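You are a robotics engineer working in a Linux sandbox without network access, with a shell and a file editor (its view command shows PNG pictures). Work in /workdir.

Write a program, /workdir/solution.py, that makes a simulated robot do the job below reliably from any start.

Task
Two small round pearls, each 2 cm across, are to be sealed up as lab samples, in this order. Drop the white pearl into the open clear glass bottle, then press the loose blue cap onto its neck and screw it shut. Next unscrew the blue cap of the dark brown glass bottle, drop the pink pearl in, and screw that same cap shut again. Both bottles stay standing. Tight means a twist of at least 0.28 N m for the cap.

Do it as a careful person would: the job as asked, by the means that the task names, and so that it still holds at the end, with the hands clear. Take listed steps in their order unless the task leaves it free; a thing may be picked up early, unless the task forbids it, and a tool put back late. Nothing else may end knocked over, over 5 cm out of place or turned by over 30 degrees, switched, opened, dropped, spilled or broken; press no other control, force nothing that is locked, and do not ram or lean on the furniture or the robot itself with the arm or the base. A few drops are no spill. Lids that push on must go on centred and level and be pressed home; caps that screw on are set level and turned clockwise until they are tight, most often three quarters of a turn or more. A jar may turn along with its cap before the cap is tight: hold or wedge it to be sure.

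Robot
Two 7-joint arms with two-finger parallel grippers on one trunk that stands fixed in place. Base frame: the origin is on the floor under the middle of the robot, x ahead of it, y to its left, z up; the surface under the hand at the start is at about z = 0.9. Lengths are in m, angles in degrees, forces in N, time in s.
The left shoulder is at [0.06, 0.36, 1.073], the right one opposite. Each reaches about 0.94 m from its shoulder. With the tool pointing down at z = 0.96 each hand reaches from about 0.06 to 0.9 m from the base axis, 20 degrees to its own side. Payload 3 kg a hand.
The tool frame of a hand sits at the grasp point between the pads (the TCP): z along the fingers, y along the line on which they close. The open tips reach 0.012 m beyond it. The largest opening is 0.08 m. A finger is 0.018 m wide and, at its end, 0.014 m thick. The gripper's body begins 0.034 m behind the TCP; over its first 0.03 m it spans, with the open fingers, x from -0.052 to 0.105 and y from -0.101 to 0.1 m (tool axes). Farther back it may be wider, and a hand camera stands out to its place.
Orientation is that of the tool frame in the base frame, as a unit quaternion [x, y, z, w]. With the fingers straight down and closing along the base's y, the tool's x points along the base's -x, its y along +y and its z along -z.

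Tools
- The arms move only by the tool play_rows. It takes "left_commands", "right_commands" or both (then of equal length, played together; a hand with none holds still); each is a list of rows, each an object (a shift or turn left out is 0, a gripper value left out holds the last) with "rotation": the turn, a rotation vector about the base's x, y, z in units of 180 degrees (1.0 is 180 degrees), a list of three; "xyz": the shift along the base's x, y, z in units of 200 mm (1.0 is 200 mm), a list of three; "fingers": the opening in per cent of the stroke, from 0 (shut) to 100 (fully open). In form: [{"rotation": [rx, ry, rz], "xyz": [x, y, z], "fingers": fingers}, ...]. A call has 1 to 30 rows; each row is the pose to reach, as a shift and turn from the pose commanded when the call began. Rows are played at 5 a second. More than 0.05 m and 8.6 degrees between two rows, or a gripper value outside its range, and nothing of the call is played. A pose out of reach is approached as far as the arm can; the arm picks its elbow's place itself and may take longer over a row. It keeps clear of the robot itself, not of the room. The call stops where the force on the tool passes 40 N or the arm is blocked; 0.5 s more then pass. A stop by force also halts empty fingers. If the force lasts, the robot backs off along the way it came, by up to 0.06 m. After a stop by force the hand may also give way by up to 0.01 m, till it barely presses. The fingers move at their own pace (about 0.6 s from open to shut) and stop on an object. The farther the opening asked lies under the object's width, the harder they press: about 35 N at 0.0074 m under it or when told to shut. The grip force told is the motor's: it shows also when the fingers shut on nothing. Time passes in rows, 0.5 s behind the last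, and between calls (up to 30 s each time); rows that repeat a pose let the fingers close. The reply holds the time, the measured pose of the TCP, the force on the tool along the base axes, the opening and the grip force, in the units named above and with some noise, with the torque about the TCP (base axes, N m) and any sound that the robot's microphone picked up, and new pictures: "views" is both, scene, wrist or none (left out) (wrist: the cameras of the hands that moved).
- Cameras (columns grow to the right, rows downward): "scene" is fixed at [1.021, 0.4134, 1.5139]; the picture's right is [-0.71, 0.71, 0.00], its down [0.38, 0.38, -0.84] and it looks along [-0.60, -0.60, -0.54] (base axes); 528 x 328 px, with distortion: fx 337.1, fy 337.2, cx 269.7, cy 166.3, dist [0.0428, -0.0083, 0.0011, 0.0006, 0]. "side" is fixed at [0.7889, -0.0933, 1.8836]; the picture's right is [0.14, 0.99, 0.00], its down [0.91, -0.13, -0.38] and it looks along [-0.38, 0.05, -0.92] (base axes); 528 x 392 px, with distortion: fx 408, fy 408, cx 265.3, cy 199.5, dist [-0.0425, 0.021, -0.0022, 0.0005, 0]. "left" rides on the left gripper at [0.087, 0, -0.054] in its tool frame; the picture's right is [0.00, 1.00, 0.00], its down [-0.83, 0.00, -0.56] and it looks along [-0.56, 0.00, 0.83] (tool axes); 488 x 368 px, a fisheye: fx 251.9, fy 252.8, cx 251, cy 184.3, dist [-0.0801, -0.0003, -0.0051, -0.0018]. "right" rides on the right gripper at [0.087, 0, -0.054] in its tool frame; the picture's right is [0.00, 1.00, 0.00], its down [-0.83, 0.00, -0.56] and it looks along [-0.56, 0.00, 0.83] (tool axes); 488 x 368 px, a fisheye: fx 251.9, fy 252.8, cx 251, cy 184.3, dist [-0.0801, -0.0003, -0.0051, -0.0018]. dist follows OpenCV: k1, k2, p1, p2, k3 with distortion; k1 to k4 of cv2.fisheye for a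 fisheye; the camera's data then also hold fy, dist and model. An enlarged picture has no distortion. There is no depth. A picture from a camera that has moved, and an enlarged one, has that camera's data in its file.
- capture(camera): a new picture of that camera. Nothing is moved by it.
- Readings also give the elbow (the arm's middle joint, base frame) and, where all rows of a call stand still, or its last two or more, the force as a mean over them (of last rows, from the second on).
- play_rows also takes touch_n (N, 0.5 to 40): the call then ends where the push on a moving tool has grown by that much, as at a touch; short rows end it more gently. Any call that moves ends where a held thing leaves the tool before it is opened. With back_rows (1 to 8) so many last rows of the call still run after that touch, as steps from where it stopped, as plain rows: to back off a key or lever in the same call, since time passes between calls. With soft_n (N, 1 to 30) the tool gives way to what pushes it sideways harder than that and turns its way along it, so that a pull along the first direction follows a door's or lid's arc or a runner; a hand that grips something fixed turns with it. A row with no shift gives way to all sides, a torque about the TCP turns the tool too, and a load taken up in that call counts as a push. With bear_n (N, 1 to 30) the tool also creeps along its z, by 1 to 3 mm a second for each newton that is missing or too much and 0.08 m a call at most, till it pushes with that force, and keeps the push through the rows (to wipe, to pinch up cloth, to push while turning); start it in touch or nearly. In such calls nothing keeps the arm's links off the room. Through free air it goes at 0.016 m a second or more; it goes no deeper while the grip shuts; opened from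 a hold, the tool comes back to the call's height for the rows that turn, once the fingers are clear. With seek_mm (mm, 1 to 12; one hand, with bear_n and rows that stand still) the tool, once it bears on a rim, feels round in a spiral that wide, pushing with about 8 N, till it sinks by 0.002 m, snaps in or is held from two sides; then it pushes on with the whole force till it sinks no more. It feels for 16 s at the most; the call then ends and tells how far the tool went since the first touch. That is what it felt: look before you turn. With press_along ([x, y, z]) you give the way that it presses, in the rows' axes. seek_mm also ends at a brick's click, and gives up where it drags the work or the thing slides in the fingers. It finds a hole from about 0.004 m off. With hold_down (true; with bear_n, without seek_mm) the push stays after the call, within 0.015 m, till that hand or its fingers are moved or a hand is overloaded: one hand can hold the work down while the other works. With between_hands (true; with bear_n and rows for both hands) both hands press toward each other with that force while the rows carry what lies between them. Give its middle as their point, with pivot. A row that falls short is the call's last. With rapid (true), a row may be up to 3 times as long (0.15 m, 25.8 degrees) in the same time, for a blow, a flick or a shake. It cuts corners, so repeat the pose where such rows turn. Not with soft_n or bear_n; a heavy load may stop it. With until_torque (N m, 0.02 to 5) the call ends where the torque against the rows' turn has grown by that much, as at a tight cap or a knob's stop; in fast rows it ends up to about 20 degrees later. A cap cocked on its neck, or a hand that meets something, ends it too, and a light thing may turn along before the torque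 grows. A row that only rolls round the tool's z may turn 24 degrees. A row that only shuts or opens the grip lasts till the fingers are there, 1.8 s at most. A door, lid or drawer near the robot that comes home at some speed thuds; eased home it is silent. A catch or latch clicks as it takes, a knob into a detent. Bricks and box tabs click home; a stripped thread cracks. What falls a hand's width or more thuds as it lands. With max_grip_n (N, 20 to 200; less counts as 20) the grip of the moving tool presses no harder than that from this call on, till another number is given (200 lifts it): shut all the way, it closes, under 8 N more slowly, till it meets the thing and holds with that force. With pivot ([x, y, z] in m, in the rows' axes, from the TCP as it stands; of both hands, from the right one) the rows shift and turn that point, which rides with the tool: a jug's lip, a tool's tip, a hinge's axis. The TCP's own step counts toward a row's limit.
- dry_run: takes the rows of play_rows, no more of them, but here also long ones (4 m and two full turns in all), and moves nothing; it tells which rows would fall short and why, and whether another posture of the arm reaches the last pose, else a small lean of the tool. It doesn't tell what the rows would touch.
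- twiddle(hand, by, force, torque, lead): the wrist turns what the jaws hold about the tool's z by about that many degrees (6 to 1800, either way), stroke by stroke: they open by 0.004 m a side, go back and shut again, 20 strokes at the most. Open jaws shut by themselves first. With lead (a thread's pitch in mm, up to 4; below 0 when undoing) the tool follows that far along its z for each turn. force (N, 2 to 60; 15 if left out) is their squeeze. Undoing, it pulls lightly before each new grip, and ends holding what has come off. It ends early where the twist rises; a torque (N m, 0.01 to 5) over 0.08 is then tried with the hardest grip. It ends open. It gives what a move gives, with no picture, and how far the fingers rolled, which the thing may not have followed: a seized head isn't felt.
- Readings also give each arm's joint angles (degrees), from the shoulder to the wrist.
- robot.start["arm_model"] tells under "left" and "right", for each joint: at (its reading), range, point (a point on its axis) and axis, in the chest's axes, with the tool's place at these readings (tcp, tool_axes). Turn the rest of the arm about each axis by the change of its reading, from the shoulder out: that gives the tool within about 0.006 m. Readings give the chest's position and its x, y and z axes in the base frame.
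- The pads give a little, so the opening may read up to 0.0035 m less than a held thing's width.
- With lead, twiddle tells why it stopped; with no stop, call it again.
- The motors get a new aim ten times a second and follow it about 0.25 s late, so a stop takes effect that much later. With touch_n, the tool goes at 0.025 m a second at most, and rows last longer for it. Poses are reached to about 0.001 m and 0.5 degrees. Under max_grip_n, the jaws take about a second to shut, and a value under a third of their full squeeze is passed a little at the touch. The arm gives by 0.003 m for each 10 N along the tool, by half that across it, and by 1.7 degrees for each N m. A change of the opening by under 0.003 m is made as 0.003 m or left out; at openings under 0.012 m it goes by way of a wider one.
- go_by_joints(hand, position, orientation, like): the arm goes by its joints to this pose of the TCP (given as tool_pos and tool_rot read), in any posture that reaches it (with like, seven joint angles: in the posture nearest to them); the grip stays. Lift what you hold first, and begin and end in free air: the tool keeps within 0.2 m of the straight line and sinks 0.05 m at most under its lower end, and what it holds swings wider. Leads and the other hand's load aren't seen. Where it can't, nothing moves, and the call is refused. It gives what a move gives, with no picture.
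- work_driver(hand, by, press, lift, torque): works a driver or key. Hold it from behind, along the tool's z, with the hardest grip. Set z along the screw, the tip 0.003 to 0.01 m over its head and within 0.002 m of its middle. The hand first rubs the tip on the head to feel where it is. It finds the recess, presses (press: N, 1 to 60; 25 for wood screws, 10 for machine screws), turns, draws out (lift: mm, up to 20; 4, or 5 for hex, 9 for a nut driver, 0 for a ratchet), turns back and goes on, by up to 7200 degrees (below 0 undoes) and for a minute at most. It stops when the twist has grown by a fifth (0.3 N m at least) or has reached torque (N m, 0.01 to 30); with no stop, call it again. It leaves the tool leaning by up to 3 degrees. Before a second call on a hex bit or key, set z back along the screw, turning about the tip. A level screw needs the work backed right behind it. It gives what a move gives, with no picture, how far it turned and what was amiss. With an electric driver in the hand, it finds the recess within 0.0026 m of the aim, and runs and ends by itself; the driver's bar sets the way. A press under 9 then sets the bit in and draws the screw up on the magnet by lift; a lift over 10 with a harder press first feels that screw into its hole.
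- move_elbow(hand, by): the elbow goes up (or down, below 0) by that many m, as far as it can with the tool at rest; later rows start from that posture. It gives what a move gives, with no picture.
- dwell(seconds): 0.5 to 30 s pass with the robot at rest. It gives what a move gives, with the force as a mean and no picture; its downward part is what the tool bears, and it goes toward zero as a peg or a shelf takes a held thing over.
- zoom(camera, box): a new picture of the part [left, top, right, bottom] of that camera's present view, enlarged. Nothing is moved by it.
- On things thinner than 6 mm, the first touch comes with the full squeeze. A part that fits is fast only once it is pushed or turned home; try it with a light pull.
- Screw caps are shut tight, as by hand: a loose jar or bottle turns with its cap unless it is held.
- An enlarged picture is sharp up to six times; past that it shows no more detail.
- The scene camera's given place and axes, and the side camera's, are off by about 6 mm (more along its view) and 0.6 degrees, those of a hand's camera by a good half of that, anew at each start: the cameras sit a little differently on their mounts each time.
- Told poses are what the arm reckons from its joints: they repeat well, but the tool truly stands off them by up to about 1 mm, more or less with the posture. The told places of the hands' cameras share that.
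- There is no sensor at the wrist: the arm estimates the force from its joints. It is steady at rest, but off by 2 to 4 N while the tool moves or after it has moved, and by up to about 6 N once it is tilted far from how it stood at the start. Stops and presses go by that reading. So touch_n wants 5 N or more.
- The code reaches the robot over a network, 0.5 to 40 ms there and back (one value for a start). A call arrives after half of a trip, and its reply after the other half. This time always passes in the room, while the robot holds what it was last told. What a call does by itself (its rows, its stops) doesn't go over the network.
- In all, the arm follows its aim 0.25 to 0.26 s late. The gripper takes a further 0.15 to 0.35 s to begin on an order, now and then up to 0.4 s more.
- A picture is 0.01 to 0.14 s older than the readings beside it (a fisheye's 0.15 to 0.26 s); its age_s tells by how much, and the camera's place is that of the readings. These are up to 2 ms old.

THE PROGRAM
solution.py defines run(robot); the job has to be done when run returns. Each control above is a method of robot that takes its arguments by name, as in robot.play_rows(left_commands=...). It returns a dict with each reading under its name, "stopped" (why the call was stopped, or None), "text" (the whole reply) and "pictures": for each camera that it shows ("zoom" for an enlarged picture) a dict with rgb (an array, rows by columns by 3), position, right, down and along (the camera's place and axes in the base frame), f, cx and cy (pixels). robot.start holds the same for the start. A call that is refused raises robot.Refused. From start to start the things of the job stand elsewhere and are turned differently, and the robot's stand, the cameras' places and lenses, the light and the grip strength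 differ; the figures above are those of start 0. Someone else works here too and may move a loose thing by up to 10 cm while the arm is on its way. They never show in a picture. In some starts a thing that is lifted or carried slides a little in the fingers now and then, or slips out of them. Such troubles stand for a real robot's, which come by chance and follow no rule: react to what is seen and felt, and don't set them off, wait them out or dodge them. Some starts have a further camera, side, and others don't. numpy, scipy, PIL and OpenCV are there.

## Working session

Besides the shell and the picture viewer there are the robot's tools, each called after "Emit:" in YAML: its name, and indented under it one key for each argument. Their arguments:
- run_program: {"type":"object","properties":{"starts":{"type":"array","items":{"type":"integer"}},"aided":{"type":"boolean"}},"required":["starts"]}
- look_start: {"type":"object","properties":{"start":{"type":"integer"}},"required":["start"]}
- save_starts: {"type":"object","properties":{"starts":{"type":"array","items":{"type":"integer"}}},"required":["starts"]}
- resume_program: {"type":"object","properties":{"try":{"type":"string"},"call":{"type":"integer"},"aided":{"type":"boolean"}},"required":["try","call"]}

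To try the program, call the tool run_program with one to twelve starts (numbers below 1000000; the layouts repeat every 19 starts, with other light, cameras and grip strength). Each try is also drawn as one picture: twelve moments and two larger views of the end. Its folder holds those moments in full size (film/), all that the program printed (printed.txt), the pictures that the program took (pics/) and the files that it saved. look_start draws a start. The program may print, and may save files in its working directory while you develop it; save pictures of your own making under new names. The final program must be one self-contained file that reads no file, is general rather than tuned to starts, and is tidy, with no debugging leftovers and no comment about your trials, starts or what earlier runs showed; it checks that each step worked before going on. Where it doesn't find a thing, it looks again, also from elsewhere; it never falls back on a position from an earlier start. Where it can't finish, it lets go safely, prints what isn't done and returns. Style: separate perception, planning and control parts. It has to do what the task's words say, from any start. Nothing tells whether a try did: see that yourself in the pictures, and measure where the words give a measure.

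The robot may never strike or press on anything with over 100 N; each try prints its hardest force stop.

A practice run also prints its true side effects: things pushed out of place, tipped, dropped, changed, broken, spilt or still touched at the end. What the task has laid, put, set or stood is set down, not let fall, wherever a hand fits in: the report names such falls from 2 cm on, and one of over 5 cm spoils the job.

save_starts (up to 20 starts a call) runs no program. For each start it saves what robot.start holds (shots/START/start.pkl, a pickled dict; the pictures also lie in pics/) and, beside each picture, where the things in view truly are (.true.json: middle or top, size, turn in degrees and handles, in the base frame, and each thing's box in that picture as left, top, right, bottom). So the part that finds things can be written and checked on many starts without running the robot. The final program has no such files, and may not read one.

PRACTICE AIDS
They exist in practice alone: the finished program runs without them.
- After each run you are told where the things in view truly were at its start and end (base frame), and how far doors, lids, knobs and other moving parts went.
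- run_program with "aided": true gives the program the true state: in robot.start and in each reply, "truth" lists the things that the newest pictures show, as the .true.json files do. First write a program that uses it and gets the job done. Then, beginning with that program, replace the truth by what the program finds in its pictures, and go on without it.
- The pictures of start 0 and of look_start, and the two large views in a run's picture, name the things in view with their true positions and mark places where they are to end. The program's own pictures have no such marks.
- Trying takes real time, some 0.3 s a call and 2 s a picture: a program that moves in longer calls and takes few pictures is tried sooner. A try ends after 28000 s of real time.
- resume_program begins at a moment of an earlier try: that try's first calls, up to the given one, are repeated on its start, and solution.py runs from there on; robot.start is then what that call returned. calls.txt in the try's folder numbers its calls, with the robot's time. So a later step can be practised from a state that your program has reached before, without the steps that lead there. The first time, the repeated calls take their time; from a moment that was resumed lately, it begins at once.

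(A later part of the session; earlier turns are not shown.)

```bash
cd /workdir; ls; ls runs; cp -r src old/src_v3; wc -l src/*; cat dev/lg.sh
```

```text
__pycache__
build.sh
dev
grid.py
mont.py
old
pics
runs
shots
solution.py
src
start0
view
002_start4
003_start9
004_start10
005_start10
006_start10
007_start10
008_start10
009_start10
013_start3
014_start3
015_start1
015_start3
016_start3
017_start0
017_start1
   68 src/a_head.py
  361 src/b_perception.py
  563 src/c_planning.py
  131 src/d_control.py
  463 src/e_job.py
 1586 total
#!/bin/bash
# lg.sh run from to [width]
awk -F'[][]' -v a=$2 -v b=$3 '{split($2,x," "); if (x[1]>=a && x[1]<=b) print}' /workdir/runs/$1/log.txt | sed 's/ like \[[^]]*\]//; s/stopped in row/row/' | cut -c1-${4:-230}
```

```bash
cd /workdir; cat src/a_head.py src/b_perception.py
```

```text
"""Seal a white and a pink pearl in two screw-cap bottles, with a two-armed robot.

Perception  finds the things in the hand cameras' pictures and maps the free part of the table.
Planning    picks hand poses and arm postures that keep clear of everything on the table.
Control     moves a hand, grips, presses, turns and takes pictures.
The job     puts these together, checks each step and tries again after a mishap.

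Lengths are in m, angles in degrees, forces in N and torques in N m, all in the base frame.
"""
from dataclasses import dataclass, field, replace
from functools import lru_cache
from itertools import chain, product

import cv2
import numpy as np
from scipy.optimize import least_squares
from scipy.spatial.distance import cdist
from scipy.spatial.transform import Rotation

TABLE = 0.9
BOTTLE_RADIUS = 0.035
BOTTLE_SHOULDER = TABLE + 0.1
BOTTLE_TOP = TABLE + 0.136
MOUTH_RADII = (0.0155, 0.0185)
CAP_RADIUS = 0.0233
CAP_HEIGHT = 0.0258
CAP_SHUT = TABLE + 0.129  # height of the middle of a cap that is screwed home
THREAD_PITCH = 0.0035
PEARL_RADIUS = 0.0111
PEARL_HEIGHT = 0.0125

SIDES = ("left", "right")
UP = np.array([0.0, 0.0, 1.0])


class Mishap(Exception):
    """A step did not go as it should; the job may look again and retry it."""


def unit(v):
    v = np.asarray(v, float)
    return v / np.linalg.norm(v, axis=-1, keepdims=True)


def turn(axis, degrees):
    """Rotation matrix about a unit axis; a stack of them for an array of angles."""
    x, y, z = axis
    k = np.array([[0, -z, y], [z, 0, -x], [-y, x, 0]])
    a = np.radians(degrees)[..., None, None]
    return np.eye(3) + np.sin(a) * k + (1 - np.cos(a)) * (k @ k)


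def apply(rot, v):
    return np.einsum("...ij,...j->...i", rot, v)


def at_height(xy, z):
    return np.array([xy[0], xy[1], z], float)


def apart(a, b):
    """Level distance between two places."""
    return float(np.hypot(a[0] - b[0], a[1] - b[1]))


def circle(radius, z=0.0, count=120):
    a = np.linspace(0, 2 * np.pi, count, endpoint=False)
    return np.c_[radius * np.cos(a), radius * np.sin(a), np.full(count, z)]


# ---------------------------------------------------------------------------------------------- perception

class Grid:
    """Square cells on a level plane; rows run along x and columns along y."""

    def __init__(self, low, high, step):
        self.low, self.step = np.array(low, float), step
        self.xy = np.stack(np.meshgrid(*(np.arange(a, b, step) for a, b in zip(low, high)), indexing="ij"), -1)

    def points(self, z):
        return np.dstack([self.xy, np.full(self.xy.shape[:2], z)])

    def near(self, place, radius):
        return np.linalg.norm(self.xy - place[:2], axis=-1) < radius

    def read(self, values, points):
        """The values of the cells that these points lie over."""
        index = np.rint((points[..., :2] - self.low) / self.step).astype(int)
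        index = np.clip(index, 0, np.array(values.shape) - 1)
        return values[index[..., 0], index[..., 1]]


WORK_AREA = Grid((0.3, -0.8), (1.1, 0.8), 0.002)


class View:
    """A hand camera's picture (fisheye or enlarged), placed with the correction for that camera's mount."""

    def __init__(self, picture, mount):
        self.picture = picture
        self.rgb = np.asarray(picture["rgb"], np.float32)
        told = np.array([picture[axis] for axis in ("right", "down", "along")], float)
        self.origin = np.asarray(picture["position"], float) + mount[:3] @ told
        self.axes = Rotation.from_rotvec(mount[3:]).as_matrix() @ told

    def project(self, points):
        x, y, z = np.moveaxis((points - self.origin) @ self.axes.T, -1, 0)
        p = self.picture
        if p.get("model") == "fisheye":
            radius = np.hypot(x, y) + 1e-9
            angle = np.minimum(np.arctan2(radius, z), np.pi / 2)
            scale = angle * (1 + sum(k * angle ** (2 * i + 2) for i, k in enumerate(p["dist"]))) / radius
        else:
            scale = 1 / np.maximum(z, 1e-6)
        return np.stack([p["cx"] + p["f"] * scale * x, p["cy"] + p.get("fy", p["f"]) * scale * y], -1)

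    def shows(self, points):
        uv = self.project(points)
        ahead = unit(points - self.origin) @ self.axes[2] > np.cos(np.radians(65))
        return ahead & ((uv > 0) & (uv < np.array(self.rgb.shape[1::-1]) - 1)).all(-1)

    def colours(self, points):
        """The colours seen at an array (rows by columns) of points."""
        return sample(self.rgb, self.project(points))

    def on_level(self, point, z):
        """Where the line of sight through a point meets a height."""
        return self.origin + (point - self.origin) * (z - self.origin[2]) / (point[2] - self.origin[2])

    def pixel_size(self, point):
        return np.linalg.norm(point - self.origin) / self.picture["f"]


def sample(image, uv):
    return cv2.remap(image, uv.astype(np.float32), None, cv2.INTER_LINEAR, borderMode=cv2.BORDER_REPLICATE)


def blur(image, sigma):
    return cv2.GaussianBlur(image.astype(np.float32), (0, 0), sigma)


def tone(rgb):
    return np.log(np.asarray(rgb, np.float32) + 8)


def hue(tones):
    """Blue over green and red over green; shade changes neither."""
    return tones[..., [2, 0]] - tones[..., [1]]


def is_wood(rgb):
    blue, red = np.moveaxis(hue(tone(rgb)), -1, 0)
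    return (blue < -0.12) & (blue > -0.5) & (red > 0.03) & (red < 0.3) & (rgb[..., 1] > 80)


def is_blue(rgb):
    blue, red = np.moveaxis(hue(tone(rgb)), -1, 0)
    return (blue > 0.28) & (red < -0.05) & (rgb[..., 2] - rgb[..., 0] > 30)


@dataclass
class Sighting:
    """The pose of a thing whose outline was fitted in a view."""
    view: View
    look: "Look"
    centre: np.ndarray  # by its direction and apparent size
    rot: np.ndarray
    share: float  # of the outline that matches the picture

    @property
    def rise(self):
        """How far it seems to be above the height at which it belongs."""
        return self.centre[2] - self.look.height_at(self.rot[:, 2])

    @property
    def place(self):
        """Where it is if it is at that height; this is more exact than `centre`."""
        return self.view.on_level(self.centre, self.centre[2] - self.rise)[:2]

    def rings(self, radii, z=0.0):
        """The colours along circles about the thing's axis."""
        return self.view.colours(self.centre + np.array([circle(radius, z) for radius in radii]) @ self.rot.T)


class Look:
    """How a round thing shows in pictures.

    height     of its middle when it is upright
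    size       radius of a ball that holds it
    outlines   convex point sets about its middle, each with the sign of `contrast` inside its outline
    likeness   rates each cell of a top-down picture, drawn at `height`, as the thing's middle
    contrast   a grey picture with an edge along the outlines
    """
    poses = [(np.eye(3), None)]  # how it may lie, each with the axis about which that is free
    roughness = 0.0005

    def height_at(self, axis):
        return self.height

    def confirms(self, seen):
        """Whether a sighting has the right colours."""
        return True

    def axis(self, seen, before):
        """The direction from the thing's foot to its top, given what it was taken to be before."""
        return UP


class CapLook(Look):
    """A blue cylinder on a bottle."""
    height, size = CAP_SHUT, 0.027
    outlines = [(np.vstack([circle(CAP_RADIUS, z) for z in (-CAP_HEIGHT / 2, CAP_HEIGHT / 2)]), 1)]
    least_likeness, least_edge, least_share = 0.2, 12, 0.6

    def likeness(self, flat, step):
        blue = is_blue(flat)
        return blur(blue, 0.014 / step) - blur(blue, 0.035 / step)

    def contrast(self, rgb):
        return rgb[..., 2] - rgb[..., :2].mean(-1)

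    def confirms(self, seen):
        return is_blue(seen.rings([0.3 * CAP_RADIUS, 0.6 * CAP_RADIUS])).mean() > 0.6


class LooseCapLook(CapLook):
    """A blue cylinder on the table, on either end or on its side."""
    height = TABLE + CAP_HEIGHT / 2
    poses = Look.poses + [(turn(UP, yaw) @ turn((0, 1, 0), 90), UP) for yaw in range(0, 180, 30)]

    def height_at(self, axis):
        return TABLE + abs(axis[2]) * CAP_HEIGHT / 2 + np.hypot(*axis[:2]) * CAP_RADIUS

    def axis(self, seen, before):
        """The end that faces the camera is the opening if it shows a light rim round a dark inside."""
        line = seen.rot[:, 2]
        facing = line @ unit(seen.view.origin - seen.centre)
        if abs(facing) < 0.3:
            return line if line @ before > 0 else -line
        end = np.sign(facing)
        light = tone(seen.rings(CAP_RADIUS * np.array([0.75, 0.8, 0.9, 0.93, 0.96]), end * CAP_HEIGHT / 2))[..., 2]
        hollow = np.median(light[2:].max(0) - light[:2].mean(0)) > 0.15
        return line * (-end if hollow else end)


class MouthLook(Look):
    """The rim of an open glass bottle: a dark ring."""
    height, size = BOTTLE_TOP, 0.022
    outlines = [(circle(MOUTH_RADII[0]), 1), (circle(MOUTH_RADII[1]), -1)]
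    least_likeness, least_edge, least_share = 0.4, 0.1, 0.6

    def likeness(self, flat, step):
        light = self.contrast(flat)
        radius, margin = np.mean(MOUTH_RADII), 0.005

        def shifted(offset):
            shift = np.float32([[1, 0, -offset[1] / step], [0, 1, -offset[0] / step]])
            return cv2.warpAffine(light, shift, light.shape[::-1], borderMode=cv2.BORDER_REPLICATE)

        dips = [np.minimum(shifted(way * (radius - margin)), shifted(way * (radius + margin))) - shifted(way * radius)
                for way in circle(1, count=24)]
        return np.clip(np.array(dips) / 0.12, -0.4, 1).mean(0)

    def contrast(self, rgb):
        return tone(rgb[..., 1])


class PearlLook(Look):
    """A small, flat, rounded thing of one pale tint, with bare wood round it."""
    height, size, roughness = TABLE + PEARL_HEIGHT / 2, 0.012, 0.0009
    outlines = [(np.vstack([circle(PEARL_RADIUS * np.cos(a), PEARL_HEIGHT / 2 * np.sin(a), 48)
                            for a in np.linspace(-1.2, 1.2, 13)]), 1)]
    least_likeness, least_edge, least_share = 0.15, 0.04, 0.7

    def __init__(self, tint, least_light):
        self.tint, self.least_light = np.array(tint), least_light  # its hue and its green tone, less those of the wood

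    def likeness(self, flat, step):
        wood = cv2.medianBlur(flat.astype(np.uint8), 2 * int(0.03 / step) + 1)
        change = tone(blur(flat, 0.001 / step)) - tone(wood)
        match = np.exp(-((hue(change) - self.tint) ** 2).sum(-1) / 0.1 ** 2) * (change[..., 1] > -0.2)
        other = np.linalg.norm(hue(change), axis=-1) > 0.1
        return blur(match, 0.004 / step) - 2 * np.maximum(blur(other, 0.016 / step) - 0.2, 0)

    def contrast(self, rgb):
        return tone(rgb) @ np.float32([-0.5, -0.5, 1])

    def confirms(self, seen):
        inside = seen.rings(PEARL_RADIUS * np.array([0.2, 0.4, 0.6])).reshape(-1, 3)
        around = seen.rings(PEARL_RADIUS * np.array([1.4, 1.8])).reshape(-1, 3)
        bare = is_wood(around)
        if bare.mean() < 0.6:
            return False
        change = np.median(tone(inside), 0) - np.median(tone(around[bare]), 0)
        return np.linalg.norm(hue(change) - self.tint) < 0.09 and change[1] > self.least_light


WHITE_PEARL = PearlLook((0.2, -0.13), 0.03)
PINK_PEARL = PearlLook((0.27, 0.05), -0.2)
LOOSE_CAP = LooseCapLook()
CAPPED_BOTTLE = CapLook()
OPEN_BOTTLE = MouthLook()


def likely_places(views, look, grid=WORK_AREA, count=5):
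    """The places most like the thing, best first; each with the views that show it there, the clearest first."""
    points = grid.points(look.height)
    maps = np.array([np.maximum(look.likeness(view.colours(points), grid.step), 0) * view.shows(points)
                     for view in views])
    total = maps.sum(0) * (maps.max(0) > look.least_likeness)
    found = []
    while len(found) < count and total.any():
        i, j = np.unravel_index(total.argmax(), total.shape)
        clearest = [views[k] for k in np.argsort(-maps[:, i, j]) if maps[k, i, j] > look.least_likeness]
        found.append((points[i, j], clearest))
        total[grid.near(points[i, j], 1.5 * look.size)] = 0
    return found


def edge_points(view, look, grey, centre, rot, reach):
    """Follow the expected outlines and find the strongest edge within `reach` pixels across each piece of them.

    Gives the model points, the outward normals in the picture, and the edges' offsets along these normals.
    """
    normals = circle(1, count=72)[:, :2]
    offsets = np.arange(-reach - 1, reach + 2)
    pieces = []
    for shape, sign in look.outlines:
        model = shape[(view.project(centre + shape @ rot.T) @ normals.T).argmax(0)]
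        uv = view.project(centre + model @ rot.T)
        profile = sign * sample(grey, uv[:, None] + offsets[:, None] * normals[:, None])
        drop = np.maximum(profile[:, :-2] - profile[:, 2:], 0)
        top = drop.argmax(1)[:, None]
        weight = drop ** 4 * (np.abs(np.arange(drop.shape[1]) - top) <= 2) + 1e-12
        edge = (uv * normals).sum(1) + weight @ offsets[1:-1] / weight.sum(1)
        clear = (drop.max(1) > look.least_edge) & view.shows(centre + model @ rot.T)
        pieces.append((model[clear], normals[clear], edge[clear]))
    return [np.concatenate(part) for part in zip(*pieces)]


def fit_outline(view, look, centre, rot, hinge=None):
    """Fit a thing's middle, and its turn about `hinge` if one is given. None if too little of the outline matches."""
    grey = blur(look.contrast(view.rgb), 1.0)
    pixel = view.pixel_size(centre)
    whole = 72 * len(look.outlines)

    def pose(p):
        return centre + p[:3] / 1000, rot if hinge is None else turn(hinge, p[3]) @ rot

    def misfit(p):
        middle, axes = pose(p)
        return np.r_[(view.project(middle + model @ axes.T) * normals).sum(1) - edges, 0.01 * p]

    p = np.zeros(4)
    for part in (0.3, 0.15, 0.06, 0.03):
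        reach = max(3, int(max(part * look.size, look.roughness) / pixel))
        model, normals, edges = edge_points(view, look, grey, *pose(p), reach)
        if len(edges) < whole * look.least_share:
            return None
        p = least_squares(misfit, p, loss="cauchy", f_scale=reach / 4).x
    share = np.sum(np.abs(misfit(p)[:len(edges)]) < max(1.2, look.roughness / pixel)) / whole
    return Sighting(view, look, *pose(p), share) if share >= look.least_share else None


def measure(view, look, expected, within):
    """Sight a thing in an enlarged view. None if it isn't near `expected`."""
    span = within + 0.04
    grid = Grid(expected[:2] - span, expected[:2] + span, 0.001)
    most_rise = 0.008 + 0.06 * (view.origin[2] - look.height)
    for place, _ in likely_places([view], look, grid, count=3):
        if apart(place, expected) < within:
            fits = [fit_outline(view, look, view.on_level(place, look.height_at(rot[:, 2])), rot, hinge)
                    for rot, hinge in look.poses]
            if fits := [seen for seen in fits if seen and abs(seen.rise) < most_rise and look.confirms(seen)]:
                return max(fits, key=lambda seen: seen.share - 0.3 * abs(seen.rise) / most_rise)
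    return None


def is_dark_glass(view, place):
    """Whether the wall of the bottle at this place is dark where it faces the camera."""
    wall = np.array([circle(0.9 * BOTTLE_RADIUS, z) for z in np.linspace(TABLE + 0.03, BOTTLE_SHOULDER, 6)])
    facing = wall[0, :, :2] @ (view.origin - place)[:2] > 0
    colours = view.colours(at_height(place, 0) + wall[:, facing])
    return np.mean(colours[..., 1] < 70) > 0.35


def lies_inside(view, look, place):
    """Whether a pearl shows on a bottle's floor, in a view from straight over its mouth."""
    return True


def calibrate(sightings):
    """The shift and turn of a hand camera's mount, from one thing of known height measured from several poses.

    The thing's place and a small error of its apparent size are fitted along. None if the sightings don't agree.
    """
    height = sightings[0].look.height
    rays = [seen.view.axes @ (seen.centre - seen.view.origin) for seen in sightings]

    def misfit(p):
        errors = []
        for seen, ray in zip(sightings, rays):
            camera = View(seen.view.picture, p[:6])
            error = camera.axes @ (at_height(p[7:], height) - camera.origin) - ray * (1 + p[6])
            along = unit(ray) * (error @ unit(ray))
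            errors.append((error - along) / 0.0003 + along / 0.0007)
        return np.r_[np.ravel(errors), p[:3] / 0.004, p[3:6] / np.radians(0.4), p[6] / 0.005]

    fit = least_squares(misfit, np.r_[np.zeros(7), sightings[0].centre[:2]], x_scale=0.001)
    return fit.x[:6] if np.abs(fit.fun).max() < 5 else None


def map_table(views):
    """Masks over the work area: the bare table top, and the table top with all that lies on it."""
    points = WORK_AREA.points(TABLE)
    bare = np.zeros(points.shape[:2], bool)
    for view in views:
        flat = blur(view.colours(points), 1.0)
        wooden = view.shows(points) & is_wood(flat)
        if wooden.any():
            change = tone(flat) - np.median(tone(flat[wooden]), 0)
            spotty = np.abs(tone(flat) - tone(cv2.medianBlur(flat.astype(np.uint8), 21))).max(-1) > 0.09
            bare |= wooden & ~spotty & (np.linalg.norm(hue(change), axis=-1) < 0.12) & (change[..., 1] > -0.45)
    bare = cv2.morphologyEx(bare.astype(np.uint8), cv2.MORPH_OPEN, np.ones((7, 7), np.uint8))
    top = np.zeros_like(bare)
    regions = cv2.findContours(bare, cv2.RETR_EXTERNAL, cv2.CHAIN_APPROX_SIMPLE)[0]
    if regions:
        cv2.fillConvexPoly(top, cv2.convexHull(max(regions, key=cv2.contourArea)), 1)
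    return bare > 0, cv2.erode(top, np.ones((13, 13), np.uint8)) > 0
```

```bash
cd /workdir; cat src/c_planning.py
```

```text
# ------------------------------------------------------------------------------------------------ planning

FULLY_OPEN = 0.08
OVER_BOTTLES = BOTTLE_TOP + 0.08  # TCP height at which a hand and its load pass over the bottles
CLUTTER_TOP = TABLE + 0.03
EASY_REACH = 0.72  # level distance from a shoulder
BETWEEN_ARMS = np.array([0.61, 0.0])  # the place that both arms reach best
HOLD_HEIGHT = TABLE + 0.058
TWIST_HEIGHT = CAP_SHUT + 0.007
LOOKOUTS = ((0.5, 0.25, 180), (0.62, 0.1, 110), (0.62, 0.1, 250))  # ahead of a shoulder, inward of it, camera's side
TILT_RANGE = (-25, 55)  # of a hand that holds a cap on the table
CAP_IN_HAND = np.array([0, 0, 0.005])  # where a cap's middle is meant to be, in the tool frame
HALF_STROKE = 35  # a hand on the cap can turn this far either way without meeting the holding hand's camera


def angle_about(axis, a, b):
    sine = np.cross(a, b) @ axis
    cosine = (a * b).sum(-1) - (a @ axis) * (b @ axis)
    return np.degrees(np.arctan2(sine, cosine))


def two_turns(outer, inner, a, b):
    """Angles about two axes that take direction a to b: both solutions stacked, NaN where there is none."""
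    a, b = np.broadcast_arrays(unit(a), unit(b))
    cos = outer @ inner
    normal = np.cross(outer, inner)
    alpha = (b @ outer - cos * (a @ inner)) / (1 - cos ** 2)
    beta = (a @ inner - cos * (b @ outer)) / (1 - cos ** 2)
    rest = (1 - alpha ** 2 - beta ** 2 - 2 * alpha * beta * cos) / (normal @ normal)
    gamma = np.sqrt(np.where(rest >= 0, rest, np.nan))[:, None]
    flat = alpha[:, None] * outer + beta[:, None] * inner
    between = np.concatenate([flat + gamma * normal, flat - gamma * normal])
    return angle_about(outer, between, np.tile(b, (2, 1))), angle_about(inner, np.tile(a, (2, 1)), between)


def spaced(a, b, step):
    """Evenly spaced values from a to b, at most `step` apart in each coordinate."""
    return np.linspace(a, b, int(np.ceil(np.abs(np.subtract(b, a)).max() / step)) + 1)


def pointing(azimuth, tilt=0):
    """Tool axes with the camera out toward `azimuth` and the fingers down, or tilted up that way (90 is level)."""
    return turn(UP, azimuth + 180) @ turn((0, 1, 0), 180 + tilt)


def azimuth_of(direction):
    return np.degrees(np.arctan2(direction[1], direction[0]))


class Arm:
    """Kinematics of one arm, and balls that cover its links."""

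    def __init__(self, start, side):
        model = start["arm_model"][side]
        axes, origin = np.array(start["chest axes"], float), np.array(start["chest position"], float)
        self.side = side
        self.at = np.array(model["at"], float)
        self.low, self.high = np.array(model["range"], float).T
        self.point = origin + np.array(model["point"]) @ axes
        self.axis = unit(np.array(model["axis"]) @ axes)
        self.tcp = origin + np.array(model["tcp"]) @ axes
        self.rot = Rotation.from_matrix((np.array(model["tool_axes"]) @ axes).T).as_matrix()
        self.shoulder = self.point[0]
        self.link, self.centres, self.radii = self._cover()
        parked = self.postures(self.shoulder + (0.42, 0.1 * self.shoulder[1], 0.25), pointing(180))
        self.rest = parked[np.abs(parked[:, [0, 2, 4]]).sum(1).argmin()]

    def _cover(self):
        shoulder, bend, elbow, wrist = self.point[[0, 2, 3, 4]]
        fore = self.axis[4] * np.sign(self.axis[4] @ (wrist - elbow))
        out, z = self.axis[5] * np.sign(self.axis[0] @ UP), self.rot[:, 2]
        rods = [(2, shoulder, 0.25 * shoulder + 0.75 * bend, 0.06),
                (2, 0.25 * shoulder + 0.75 * bend, elbow, 0.065),
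                (3, elbow - 0.055 * self.axis[3], elbow + 0.055 * self.axis[3], 0.06),
                (3, elbow, wrist - 0.3 * fore, 0.065),
                (4, wrist - 0.3 * fore, wrist - 0.22 * fore, 0.058),
                (4, wrist - 0.2 * fore + 0.03 * out, wrist - 0.1 * fore + 0.08 * out, 0.045),
                (4, wrist - 0.1 * fore + 0.085 * out, wrist + 0.085 * out, 0.042),
                (4, wrist + 0.075 * out, wrist + 0.04 * out, 0.058),
                (5, wrist + 0.02 * out, wrist - 0.005 * out, 0.055),
                (5, wrist, self.tcp - 0.21 * z, 0.05),
                (5, self.tcp - 0.25 * z, self.tcp - 0.14 * z, 0.047)]
        balls = [(link, centre, radius) for link, a, b, radius in rods for centre in spaced(a, b, 0.6 * radius)]
        return map(np.array, zip(*balls))

    def links(self, q):
        """Turn and shift of each link from where the model has it, for an array of postures."""
        q = np.atleast_2d(q)
        rot, shift = np.tile(np.eye(3), (len(q), 1, 1)), np.zeros((len(q), 3))
        rots, shifts = [], []
        for k in range(7):
            step = turn(self.axis[k], q[:, k] - self.at[k])
            shift = shift + apply(rot, self.point[k] - step @ self.point[k])
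            rot = rot @ step
            rots.append(rot)
            shifts.append(shift)
        return np.stack(rots, 1), np.stack(shifts, 1)

    def tool(self, q):
        rots, shifts = self.links(q)
        return rots[:, 6] @ self.tcp + shifts[:, 6], rots[:, 6] @ self.rot

    def body(self, q):
        rots, shifts = self.links(q)
        return apply(rots[:, self.link], self.centres) + shifts[:, self.link]

    def slack(self, q, swing=0):
        """Degrees to the nearest joint limit or to a straight elbow, with the last joint swinging either way."""
        play = np.minimum(q - self.low, self.high - q)
        play[..., 6] -= swing
        return np.minimum(play.min(-1), q[..., 3] - 27)

    def postures(self, pos, rot):
        """The postures that reach a pose, one set for every few degrees of the last joint."""
        shoulder, elbow, wrist, flange = self.point[[0, 3, 4, 6]]
        axis = self.axis
        d7 = np.arange(self.low[6], self.high[6], 2.0) - self.at[6]
        whole = rot @ self.rot.T
        r6 = whole @ turn(axis[6], -d7)
        moved = pos + whole @ (flange - self.tcp) + r6 @ (wrist - flange)
        upper, lower = np.linalg.norm(shoulder - elbow), np.linalg.norm(wrist - elbow)
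        cos = (upper ** 2 + lower ** 2 - ((moved - shoulder) ** 2).sum(1)) / (2 * upper * lower)
        d7, r6, moved, cos = (values[np.abs(cos) < 1] for values in (d7, r6, moved, cos))
        folded = angle_about(axis[3], wrist - elbow, shoulder - elbow)
        d4 = folded - np.sign(folded) * np.degrees(np.arccos(cos))
        r4 = turn(axis[3], d4)
        from_forearm = apply(r4.swapaxes(1, 2), shoulder - elbow) + elbow - wrist
        d5, d6 = two_turns(axis[4], axis[5], apply(r6.swapaxes(1, 2), shoulder - moved), from_forearm)
        r3 = np.tile(r6, (2, 1, 1)) @ (np.tile(r4, (2, 1, 1)) @ turn(axis[4], d5) @ turn(axis[5], d6)).swapaxes(1, 2)
        d1, d2 = two_turns(axis[0], axis[1], axis[2], r3 @ axis[2])
        rest = (turn(axis[0], d1) @ turn(axis[1], d2)).swapaxes(1, 2) @ np.tile(r3, (2, 1, 1))
        d3 = angle_about(axis[2], axis[1], rest @ axis[1])
        q = self.at + np.c_[d1, d2, d3, np.tile(d4, 4), np.tile(d5, 2), np.tile(d6, 2), np.tile(d7, 4)]
        q = (q - self.low) % 360 + self.low
        return q[self.slack(q) > 0]


def hand_boxes(opening):
    """Boxes (low and high corner, in tool axes) that cover a hand: four for the body, four for the fingers."""
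    body = [((-0.022, -0.103, -0.07), (0.022, 0.103, -0.035)),
            ((-0.036, -0.103, -0.142), (0.036, 0.103, -0.07)),
            ((-0.052, -0.017, -0.086), (-0.022, 0.017, -0.045)),
            ((0.036, -0.013, -0.095), (0.111, 0.013, -0.05))]
    fingers = [((-0.009, way * opening / 2, back), (0.009, way * (opening / 2 + thick), back + 0.024))
               for way in (-1, 1) for back, thick in ((-0.012, 0.016), (-0.036, 0.026))]
    return np.sort(np.array(body + fingers), axis=1)


@lru_cache
def hand_points(opening):
    """Points on the surface of the hand's body, and of its fingers."""
    groups = []
    for low, high in hand_boxes(opening):
        points = np.array(list(product(*(spaced(a, b, 0.015) for a, b in zip(low, high)))))
        groups.append(points[(np.isclose(points, low) | np.isclose(points, high)).any(1)])
    return np.vstack(groups[:4]), np.vstack(groups[4:])


def corner_gap(across, up):
    """Distance from an upright column, given the distances from its side and from its top."""
    return np.hypot(np.maximum(across, 0), np.maximum(up, 0)) + np.minimum(np.maximum(across, up), 0)


def distance_from(mask):
    return cv2.distanceTransform((~mask).astype(np.uint8), cv2.DIST_L2, 5) * WORK_AREA.step


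@dataclass
class Room:
    """What one arm has to keep clear of."""
    from_clutter: np.ndarray  # level distance, over the work area
    columns: list  # (place, radius, top) of the known things
    other: Arm
    other_posture: np.ndarray

    def gaps(self, points, radius):
        """Least distances of each set of balls from the table, the things on it, the other arm and its hand."""
        z = points[..., 2]
        things = corner_gap(WORK_AREA.read(self.from_clutter, points) - 0.003, z - CLUTTER_TOP)
        for place, size, top in self.columns:
            across = np.linalg.norm(points[..., :2] - place[:2], axis=-1) - size
            things = np.minimum(things, corner_gap(across, z - top) - 0.003)
        balls = cdist(points.reshape(-1, 3), self.other.body(self.other_posture)[0]) - self.other.radii
        arm = balls.min(1).reshape(z.shape) - 0.015
        hand = np.full(z.shape, np.inf)
        near = arm < 0.2
        pos, rot = (part[0] for part in self.other.tool(self.other_posture))
        local, boxes = ((points[near] - pos) @ rot)[:, None], hand_boxes(FULLY_OPEN)
        outside = np.maximum(np.maximum(boxes[:, 0] - local, local - boxes[:, 1]), 0)
        hand[near] = np.linalg.norm(outside, axis=-1).min(1) - 0.001
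        return np.stack([(gap - radius).min(-1) for gap in (z - TABLE, things, arm, hand)], -1)

    def hand_gaps(self, pos, rot, opening):
        """Gaps of the hand's body and fingers at each of some poses."""
        return np.concatenate([self.gaps(pos[:, None] + points @ rot.swapaxes(-1, -2), margin)
                               for points, margin in zip(hand_points(opening), (0.003, 0))], -1)

    def arm_gaps(self, arm, q):
        return self.gaps(arm.body(q), arm.radii + 0.005)


@dataclass(eq=False)
class Thing:
    name: str
    look: Look
    width: float
    dark_glass: bool = None  # bottles only
    on_table: bool = True  # it belongs to the things that should show on the table
    place: np.ndarray = None  # where it was last seen there
    axis: np.ndarray = field(default_factory=UP.copy)  # and how it lay

    @property
    def is_bottle(self):
        return self.dark_glass is not None

    @property
    def is_upright(self):
        return self.axis[2] > 0.5

    @property
    def centre(self):
        return at_height(self.place, self.look.height_at(self.axis))

    def note(self, seen):
        self.look, self.place, self.axis = seen.look, seen.place, seen.look.axis(seen, self.axis)

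    def lies_like(self, other):
        return apart(self.place, other.place) < 0.012 and self.axis @ other.axis > np.cos(np.radians(15))

    def columns(self):
        if self.is_bottle:
            return [(self.place, BOTTLE_RADIUS, BOTTLE_SHOULDER + 0.005), (self.place, CAP_RADIUS, BOTTLE_TOP + 0.011)]
        return [(self.place, self.width / 2, 2 * self.centre[2] - TABLE)]


@dataclass
class Grasp:
    """How a cap sits between the fingers, in the tool frame."""
    centre: np.ndarray
    axis: np.ndarray

    @property
    def tilt(self):
        """The hand's tilt at which the cap is upright."""
        return np.degrees(np.arctan2(self.axis[0], -self.axis[2]))


@dataclass
class Table:
    """What is known of the table: the things of the job, and level distances from all else and from its edge."""
    things: list
    from_clutter: np.ndarray
    from_edge: np.ndarray

    def lying_about(self, but=None):
        return [thing for thing in self.things if thing.on_table and thing.place is not None and thing is not but]

    def supposing(self, thing, place):
        """The table as it would be with a thing upright at another place, or taken away (None)."""
        return replace(self, things=[replace(t, place=place, axis=UP) if t is thing else t for t in self.things])

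    def named(self, name):
        return next(thing for thing in self.things if thing.name == name)

    def is_taken(self, place, but):
        """Whether a bottle other than this thing is known to stand at a place."""
        return any(thing.is_bottle and apart(thing.place, place) < BOTTLE_RADIUS for thing in self.lying_about(but))

    def chart(self, bare, top):
        for thing in self.lying_about():
            bare = bare | WORK_AREA.near(thing.place, thing.width / 2 + 0.015)
        self.from_clutter, self.from_edge = distance_from(top & ~bare), distance_from(~top)

    def room(self, other, other_posture, but=None):
        columns = [column for thing in self.lying_about(but) for column in thing.columns()]
        return Room(self.from_clutter, columns, other, other_posture)

    def from_things(self, but=None):
        return np.min([np.linalg.norm(WORK_AREA.xy - thing.place, axis=-1) - thing.width / 2
                       for thing in self.lying_about(but)], 0)

    def free_spots(self, thing, near):
        """Places with bare table round them for this thing, the roomiest and nearest to `near` first."""
        room = np.min([self.from_clutter, self.from_edge, self.from_things(but=thing) - 0.03], 0)
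        xy, room = WORK_AREA.xy[::15, ::15].reshape(-1, 2), room[::15, ::15].ravel()
        cost = np.linalg.norm(xy - near[:2], axis=1) - 3 * np.minimum(room, 0.1)
        return [xy[k] for k in np.argsort(cost) if room[k] > thing.width / 2 + 0.025]


def crowding(gaps):
    """A cost that grows as gaps shrink below three centimetres, and is endless where one closes."""
    cost = 2 * np.maximum(1 - gaps / 0.03, 0) ** 2 + 4 * np.maximum(1 - gaps / 0.006, 0) ** 2
    return np.where(gaps > 0, cost, np.inf).sum(-1)


@dataclass
class Way:
    """A hand's approach at one orientation: from the first stop, in free air, straight on through the others."""
    arm: Arm
    rot: np.ndarray
    stops: np.ndarray
    opening: float
    cost: float = 0.0
    swing: float = 0.0  # the hand is to turn this far either way at the last stop
    postures: np.ndarray = None

    def shifted(self, offset):
        return replace(self, stops=self.stops + at_height(offset, 0))


def posture_chains(way):
    """Each posture at the way's first stop, with those that the arm passes from there by the least joint motion."""
    path = np.vstack([way.stops[:1]] + [spaced(a, b, 0.06)[1:] for a, b in zip(way.stops, way.stops[1:])])
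    passed = []
    for pos in path:
        postures = way.arm.postures(pos, way.rot)
        if not len(postures):
            return np.empty((0, len(path), 7))
        passed.append(postures[cdist(passed[-1], postures).argmin(1)] if passed else postures)
    chains = np.stack(passed, 1)
    return chains[np.abs(np.diff(chains, axis=1)).max((1, 2)) < 25]


def rated(way, room, limit=np.inf):
    """The way with its best postures and its full cost. None if it can't be gone, or only above the limit."""
    arm, chains = way.arm, posture_chains(way)
    slack = arm.slack(chains, way.swing).min(1)
    strain = np.abs(chains[:, 0] - arm.rest) @ [1, 1, 1, 0.3, 0.6, 0.3, 0.2] / 100
    costs = way.cost + np.where(slack > 4, strain + 3 * np.maximum(1 - slack / 25, 0) ** 2, np.inf)
    if not (costs < limit).any():
        return None
    path = np.vstack([spaced(a, b, 0.03) for a, b in zip(way.stops, way.stops[1:])])
    swings = turn(UP, spaced(-way.swing, way.swing, 20)) @ way.rot
    costs += crowding(np.minimum(room.hand_gaps(path, way.rot, way.opening).min(0),
                                 room.hand_gaps(way.stops[-1:], swings, way.opening).min(0)))
    best = [k for k in np.argsort(costs)[:60:2] if costs[k] < limit]
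    if not best:
        return None
    gaps = room.arm_gaps(arm, chains[best].reshape(-1, 7)).reshape(len(best), chains.shape[1], -1)
    costs = costs[best] + crowding(gaps.min(1))
    return replace(way, cost=costs.min(), postures=chains[best[costs.argmin()]]) if costs.min() < limit else None


def cheapest(ways, room, count=1):
    """Up to `count` ways that can be gone, the cheapest first."""
    found = []
    for way in sorted(ways, key=lambda w: w.cost):
        limit = found[-1].cost if len(found) == count else np.inf
        if way.cost < limit and (way := rated(way, room, limit)):
            found = sorted(found + [way], key=lambda w: w.cost)[:count]
    return found


def from_above(arm, rot, stops, opening, cost=0.0, swing=0.0, height=OVER_BOTTLES):
    """Ways down through these stops: from straight above them, and from nearer to the shoulder."""
    top = at_height(stops[0], height)
    inward = unit((arm.shoulder - top) * (1, 1, 0))
    return [Way(arm, rot, np.array([top + pull * inward, *stops]), opening, cost + 20 * pull, swing)
            for pull in (0, 0.04)]


def fingers_over(point, azimuth, tilt, lift):
    """The pose that has the middle of the pads' lowest corner region on a point, and the tips `lift` under it."""
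    rot = pointing(azimuth, tilt)
    lean = np.radians(tilt)
    across = -0.011 * np.sin(lean)
    lowest = 0.012 * np.cos(lean) + 0.009 * abs(np.sin(lean))
    along = (lowest - lift + across * np.sin(lean)) / np.cos(lean)
    return point - rot @ (across, 0, along), rot


def pearl_ways(arm, centre, opening, pause):
    """Ways that bring the pads' ends to a pearl's middle, upright or, to reach farther, leaning."""
    ways = []
    for azimuth, tilt in product(range(0, 360, 15), (0, 15, -15, 30, 45)):
        pos, rot = fingers_over(centre, azimuth, tilt, 0.004)
        ways += from_above(arm, rot, [pos + pause * UP, pos], opening, cost=abs(tilt) / 12)
    return ways


def cap_ways(arm, centre, rot, in_hand=CAP_IN_HAND, cost=0.0):
    pos = centre - rot @ in_hand
    return from_above(arm, rot, [pos + 0.055 * UP, pos], 0.066, cost)


def pick_ways(arm, thing):
    """Ways to take a pearl or a cap from the table; a fallen cap so that the hand can then tilt it toward upright."""
    if thing.look is not LOOSE_CAP:
        return pearl_ways(arm, thing.centre, 0.04, pause=0.04)
    if abs(thing.axis[2]) < 0.5:
        options = product((azimuth_of(thing.axis), azimuth_of(-thing.axis)), range(TILT_RANGE[0], 50, 10))
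    else:
        options = product(range(0, 360, 15), [0] if thing.is_upright else [TILT_RANGE[0], TILT_RANGE[0] + 10])
    ways = []
    for rot in (pointing(*option) for option in options):
        tilt = Grasp(CAP_IN_HAND, thing.axis @ rot).tilt
        lean_left = abs(tilt - np.clip(tilt, *TILT_RANGE))
        ways += cap_ways(arm, thing.centre, rot, cost=max(lean_left - 25, 0) / 2)
    return ways


def put_ways(arm, thing, spot, grasp):
    """Ways to set a pearl or a cap on the table; the cap as near to upright as the hand can tilt."""
    if thing.look is not LOOSE_CAP:
        return pearl_ways(arm, at_height(spot, thing.look.height), 0.04, pause=0.04)
    ways = []
    for azimuth, lean in product(range(0, 360, 15), (0, np.clip(grasp.tilt, -20, 20))):
        rot = pointing(azimuth, np.clip(grasp.tilt - lean, *TILT_RANGE))
        centre = at_height(spot, LOOSE_CAP.height_at(rot @ grasp.axis))
        ways += cap_ways(arm, centre, rot, grasp.centre, cost=abs(lean))
    return ways


def drop_ways(arm, place):
    """Ways that bring a pearl just over a bottle's mouth."""
    return pearl_ways(arm, at_height(place, BOTTLE_TOP + 0.009), 0.03, pause=0.016)


def peek_ways(arm, place, camera):
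    """Ways that have the camera, which is at this point of the tool frame, straight over a bottle's mouth."""
    ways = []
    for azimuth, tilt in product(range(0, 360, 30), (0, 15)):
        rot = pointing(azimuth, -tilt)
        pos = at_height(place - (rot @ camera)[:2], OVER_BOTTLES)
        ways.append(Way(arm, rot, np.array([pos, pos + 0.001 * UP]), FULLY_OPEN, tilt / 15))
    return ways


def lookout_way(arm, ahead, inward, azimuth):
    pos = arm.shoulder + (ahead, -inward * np.sign(arm.shoulder[1]), 0.17)
    return Way(arm, pointing(azimuth), np.array([pos, pos + 0.001 * UP]), FULLY_OPEN)


def calibration_ways(arm, place):
    """Ways to look at a bottle's top from two heights with the hand turned far either way."""
    stops = [at_height(place, BOTTLE_TOP + z) for z in (0.09, 0.04)]
    return [way for azimuth in range(0, 360, 30) for swing, cost in ((90, 0), (60, 1))
            for way in from_above(arm, pointing(azimuth), stops, FULLY_OPEN, cost, swing, BOTTLE_TOP + 0.1)]


def hold_ways(arm, place):
    """Ways that lower a level hand behind a bottle and then take it round the body."""
    ways = []
    for azimuth, (back, cost) in product(range(-135, 136, 5), ((0.035, 0), (0.015, 1))):
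        rot = pointing(azimuth, 86)
        ahead = unit(rot[:, 2] * (1, 1, 0))
        pos = at_height(place, HOLD_HEIGHT) - 0.004 * ahead
        behind = pos - back * ahead
        stops = [at_height(behind, BOTTLE_TOP + 0.11), at_height(behind, BOTTLE_TOP + 0.03), behind, pos]
        ways.append(Way(arm, rot, np.array(stops), FULLY_OPEN, cost))
    return ways


def twist_ways(arm, place, hold_rot):
    """Ways down onto a held bottle's cap, with the camera away from the holding hand."""
    stops = [at_height(place, TWIST_HEIGHT + z) for z in (0.03, 0)]
    return from_above(arm, pointing(azimuth_of(hold_rot[:, 2])), stops, 0.06, swing=HALF_STROKE)


def carry_ways(arm, place, spot):
    """Ways that take a bottle by its top and carry it, barely lifted, to another spot."""
    stops = [at_height(place, CAP_SHUT + 0.037), at_height(place, CAP_SHUT), at_height(spot, CAP_SHUT)]
    return [way for azimuth in range(0, 360, 15) for way in from_above(arm, pointing(azimuth), stops, 0.066)]


def work_cost(table, hold, worker, bottle):
    """What it costs the other arm to work a held bottle's top and to fetch a loose cap; endless if it can't."""
    tasks = [(twist_ways(worker, bottle.place, hold.rot), bottle)]
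    tasks += [(pick_ways(worker, thing), thing) for thing in table.lying_about() if thing.look is LOOSE_CAP]
    cost = 0
    for ways, thing in tasks:
        found = cheapest(ways, table.room(hold.arm, hold.postures[-1], thing))
        if not found:
            return np.inf
        cost += found[0].cost
    return cost


def plan_hold(table, holder, worker, bottle):
    """The best way for one arm to hold a bottle while the other works; None if there is none."""
    choices = []
    for way in cheapest(hold_ways(holder, bottle.place), table.room(worker, worker.rest, bottle), count=30):
        if (work := work_cost(table, way, worker, bottle)) < np.inf:
            choices.append(replace(way, cost=way.cost + work))
        if len(choices) == 4:
            break
    return min(choices, key=lambda w: w.cost, default=None)


def best_hold(table, arms, bottle):
    """The better of the two arms' holds; None if neither has one."""
    ways = [plan_hold(table, *pair, bottle) for pair in (arms, arms[::-1])]
    return min(filter(None, ways), key=lambda w: w.cost, default=None)


def spots_for(table, arm, thing, near):
    """Free spots within an arm's easy reach; of two that are as roomy, first the one more toward the other arm."""
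    spots = table.free_spots(thing, (near[:2] + BETWEEN_ARMS) / 2)
    return [spot for spot in spots if apart(spot, arm.shoulder) < EASY_REACH][:100]


def handy_spots(spots, table, arms, bottle, cap):
    """Those of the spots from which the cap can be fetched while this bottle is held."""
    holds = [(plan_hold(table.supposing(cap, None), *pair, bottle), pair[1]) for pair in (arms, arms[::-1])]
    for spot in spots:
        after = table.supposing(cap, spot)
        if any(hold and work_cost(after, hold, worker, bottle) < np.inf
               and rated(hold, after.room(worker, worker.rest, bottle)) for hold, worker in holds):
            yield spot


def plan_carry(table, arms, bottle, cap):
    """A way to carry a bottle, over bare table, to a spot nearby where it can be held and worked."""
    clear = np.min([table.from_clutter, table.from_edge, table.from_things(but=bottle)], 0)
    spots = [spot for spot in table.free_spots(bottle, (bottle.place + BETWEEN_ARMS) / 2)
             if apart(spot, bottle.place) > 0.04 and WORK_AREA.read(
                 clear, spaced(bottle.place, spot, 0.01)[3:]).min() > BOTTLE_RADIUS + 0.012]
    for scene in (table, table.supposing(cap, None)):  # if need be, the cap is moved out of the way afterwards
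        choices = []
        for spot in spots[:20]:
            after = scene.supposing(bottle, spot)
            carries = [way for arm, other in (arms, arms[::-1])
                       for way in cheapest(carry_ways(arm, bottle.place, spot), table.room(other, other.rest, bottle))]
            if carries and (hold := best_hold(after, arms, after.named(bottle.name))):
                choices += [replace(way, cost=way.cost + hold.cost + 20 * apart(spot, bottle.place)) for way in carries]
            if len(choices) >= 6:
                break
        if choices:
            return min(choices, key=lambda w: w.cost)
    return None


def route(arm, room, start, goal, opening):
    """Postures that take the arm from start to goal by its joints, clear of the room. None if none is found."""
    def raised(q, degrees):
        return q - np.array([0, degrees, 0, 0, 0, 0, 0])

    def gaps(q):
        return np.c_[room.hand_gaps(*arm.tool(q), opening), room.arm_gaps(arm, q)].min(0)

    middle = (start + goal) / 2
    detours = [[]]
    for degrees in (8, 16, 30):
        detours += [[raised(middle, degrees)], [raised(start, degrees), raised(goal, degrees)]]
    detours += [[arm.rest], [raised(start, 20), arm.rest, raised(goal, 20)]]
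    scatter = np.random.default_rng(0).normal(size=(200, 7)) * np.linspace(8, 30, 200)[:, None]
    detours += [[via] for via in raised(middle, 10) + scatter if arm.slack(via) > 3]

    wanted = np.minimum(gaps(np.array([start, goal])) - 0.003, 0.03)
    best, least_lack = None, 0.02
    for detour in detours:
        legs = list(zip([start] + detour, detour + [goal]))
        path = np.vstack([spaced(a, b, 4) for a, b in legs])
        left = gaps(path)
        lack = (wanted - left).max()
        if lack < least_lack and (left > np.minimum(wanted, 0.005)).all() and arm.slack(path[1:]).min() > 0:
            best, least_lack = legs, lack
        if least_lack <= 0:
            break
    return best and [a + (b - a) * t for a, b in best
                     for t in spaced(0, 1, 60 / max(60, np.abs(b - a)[:6].max()))[1:]]
```

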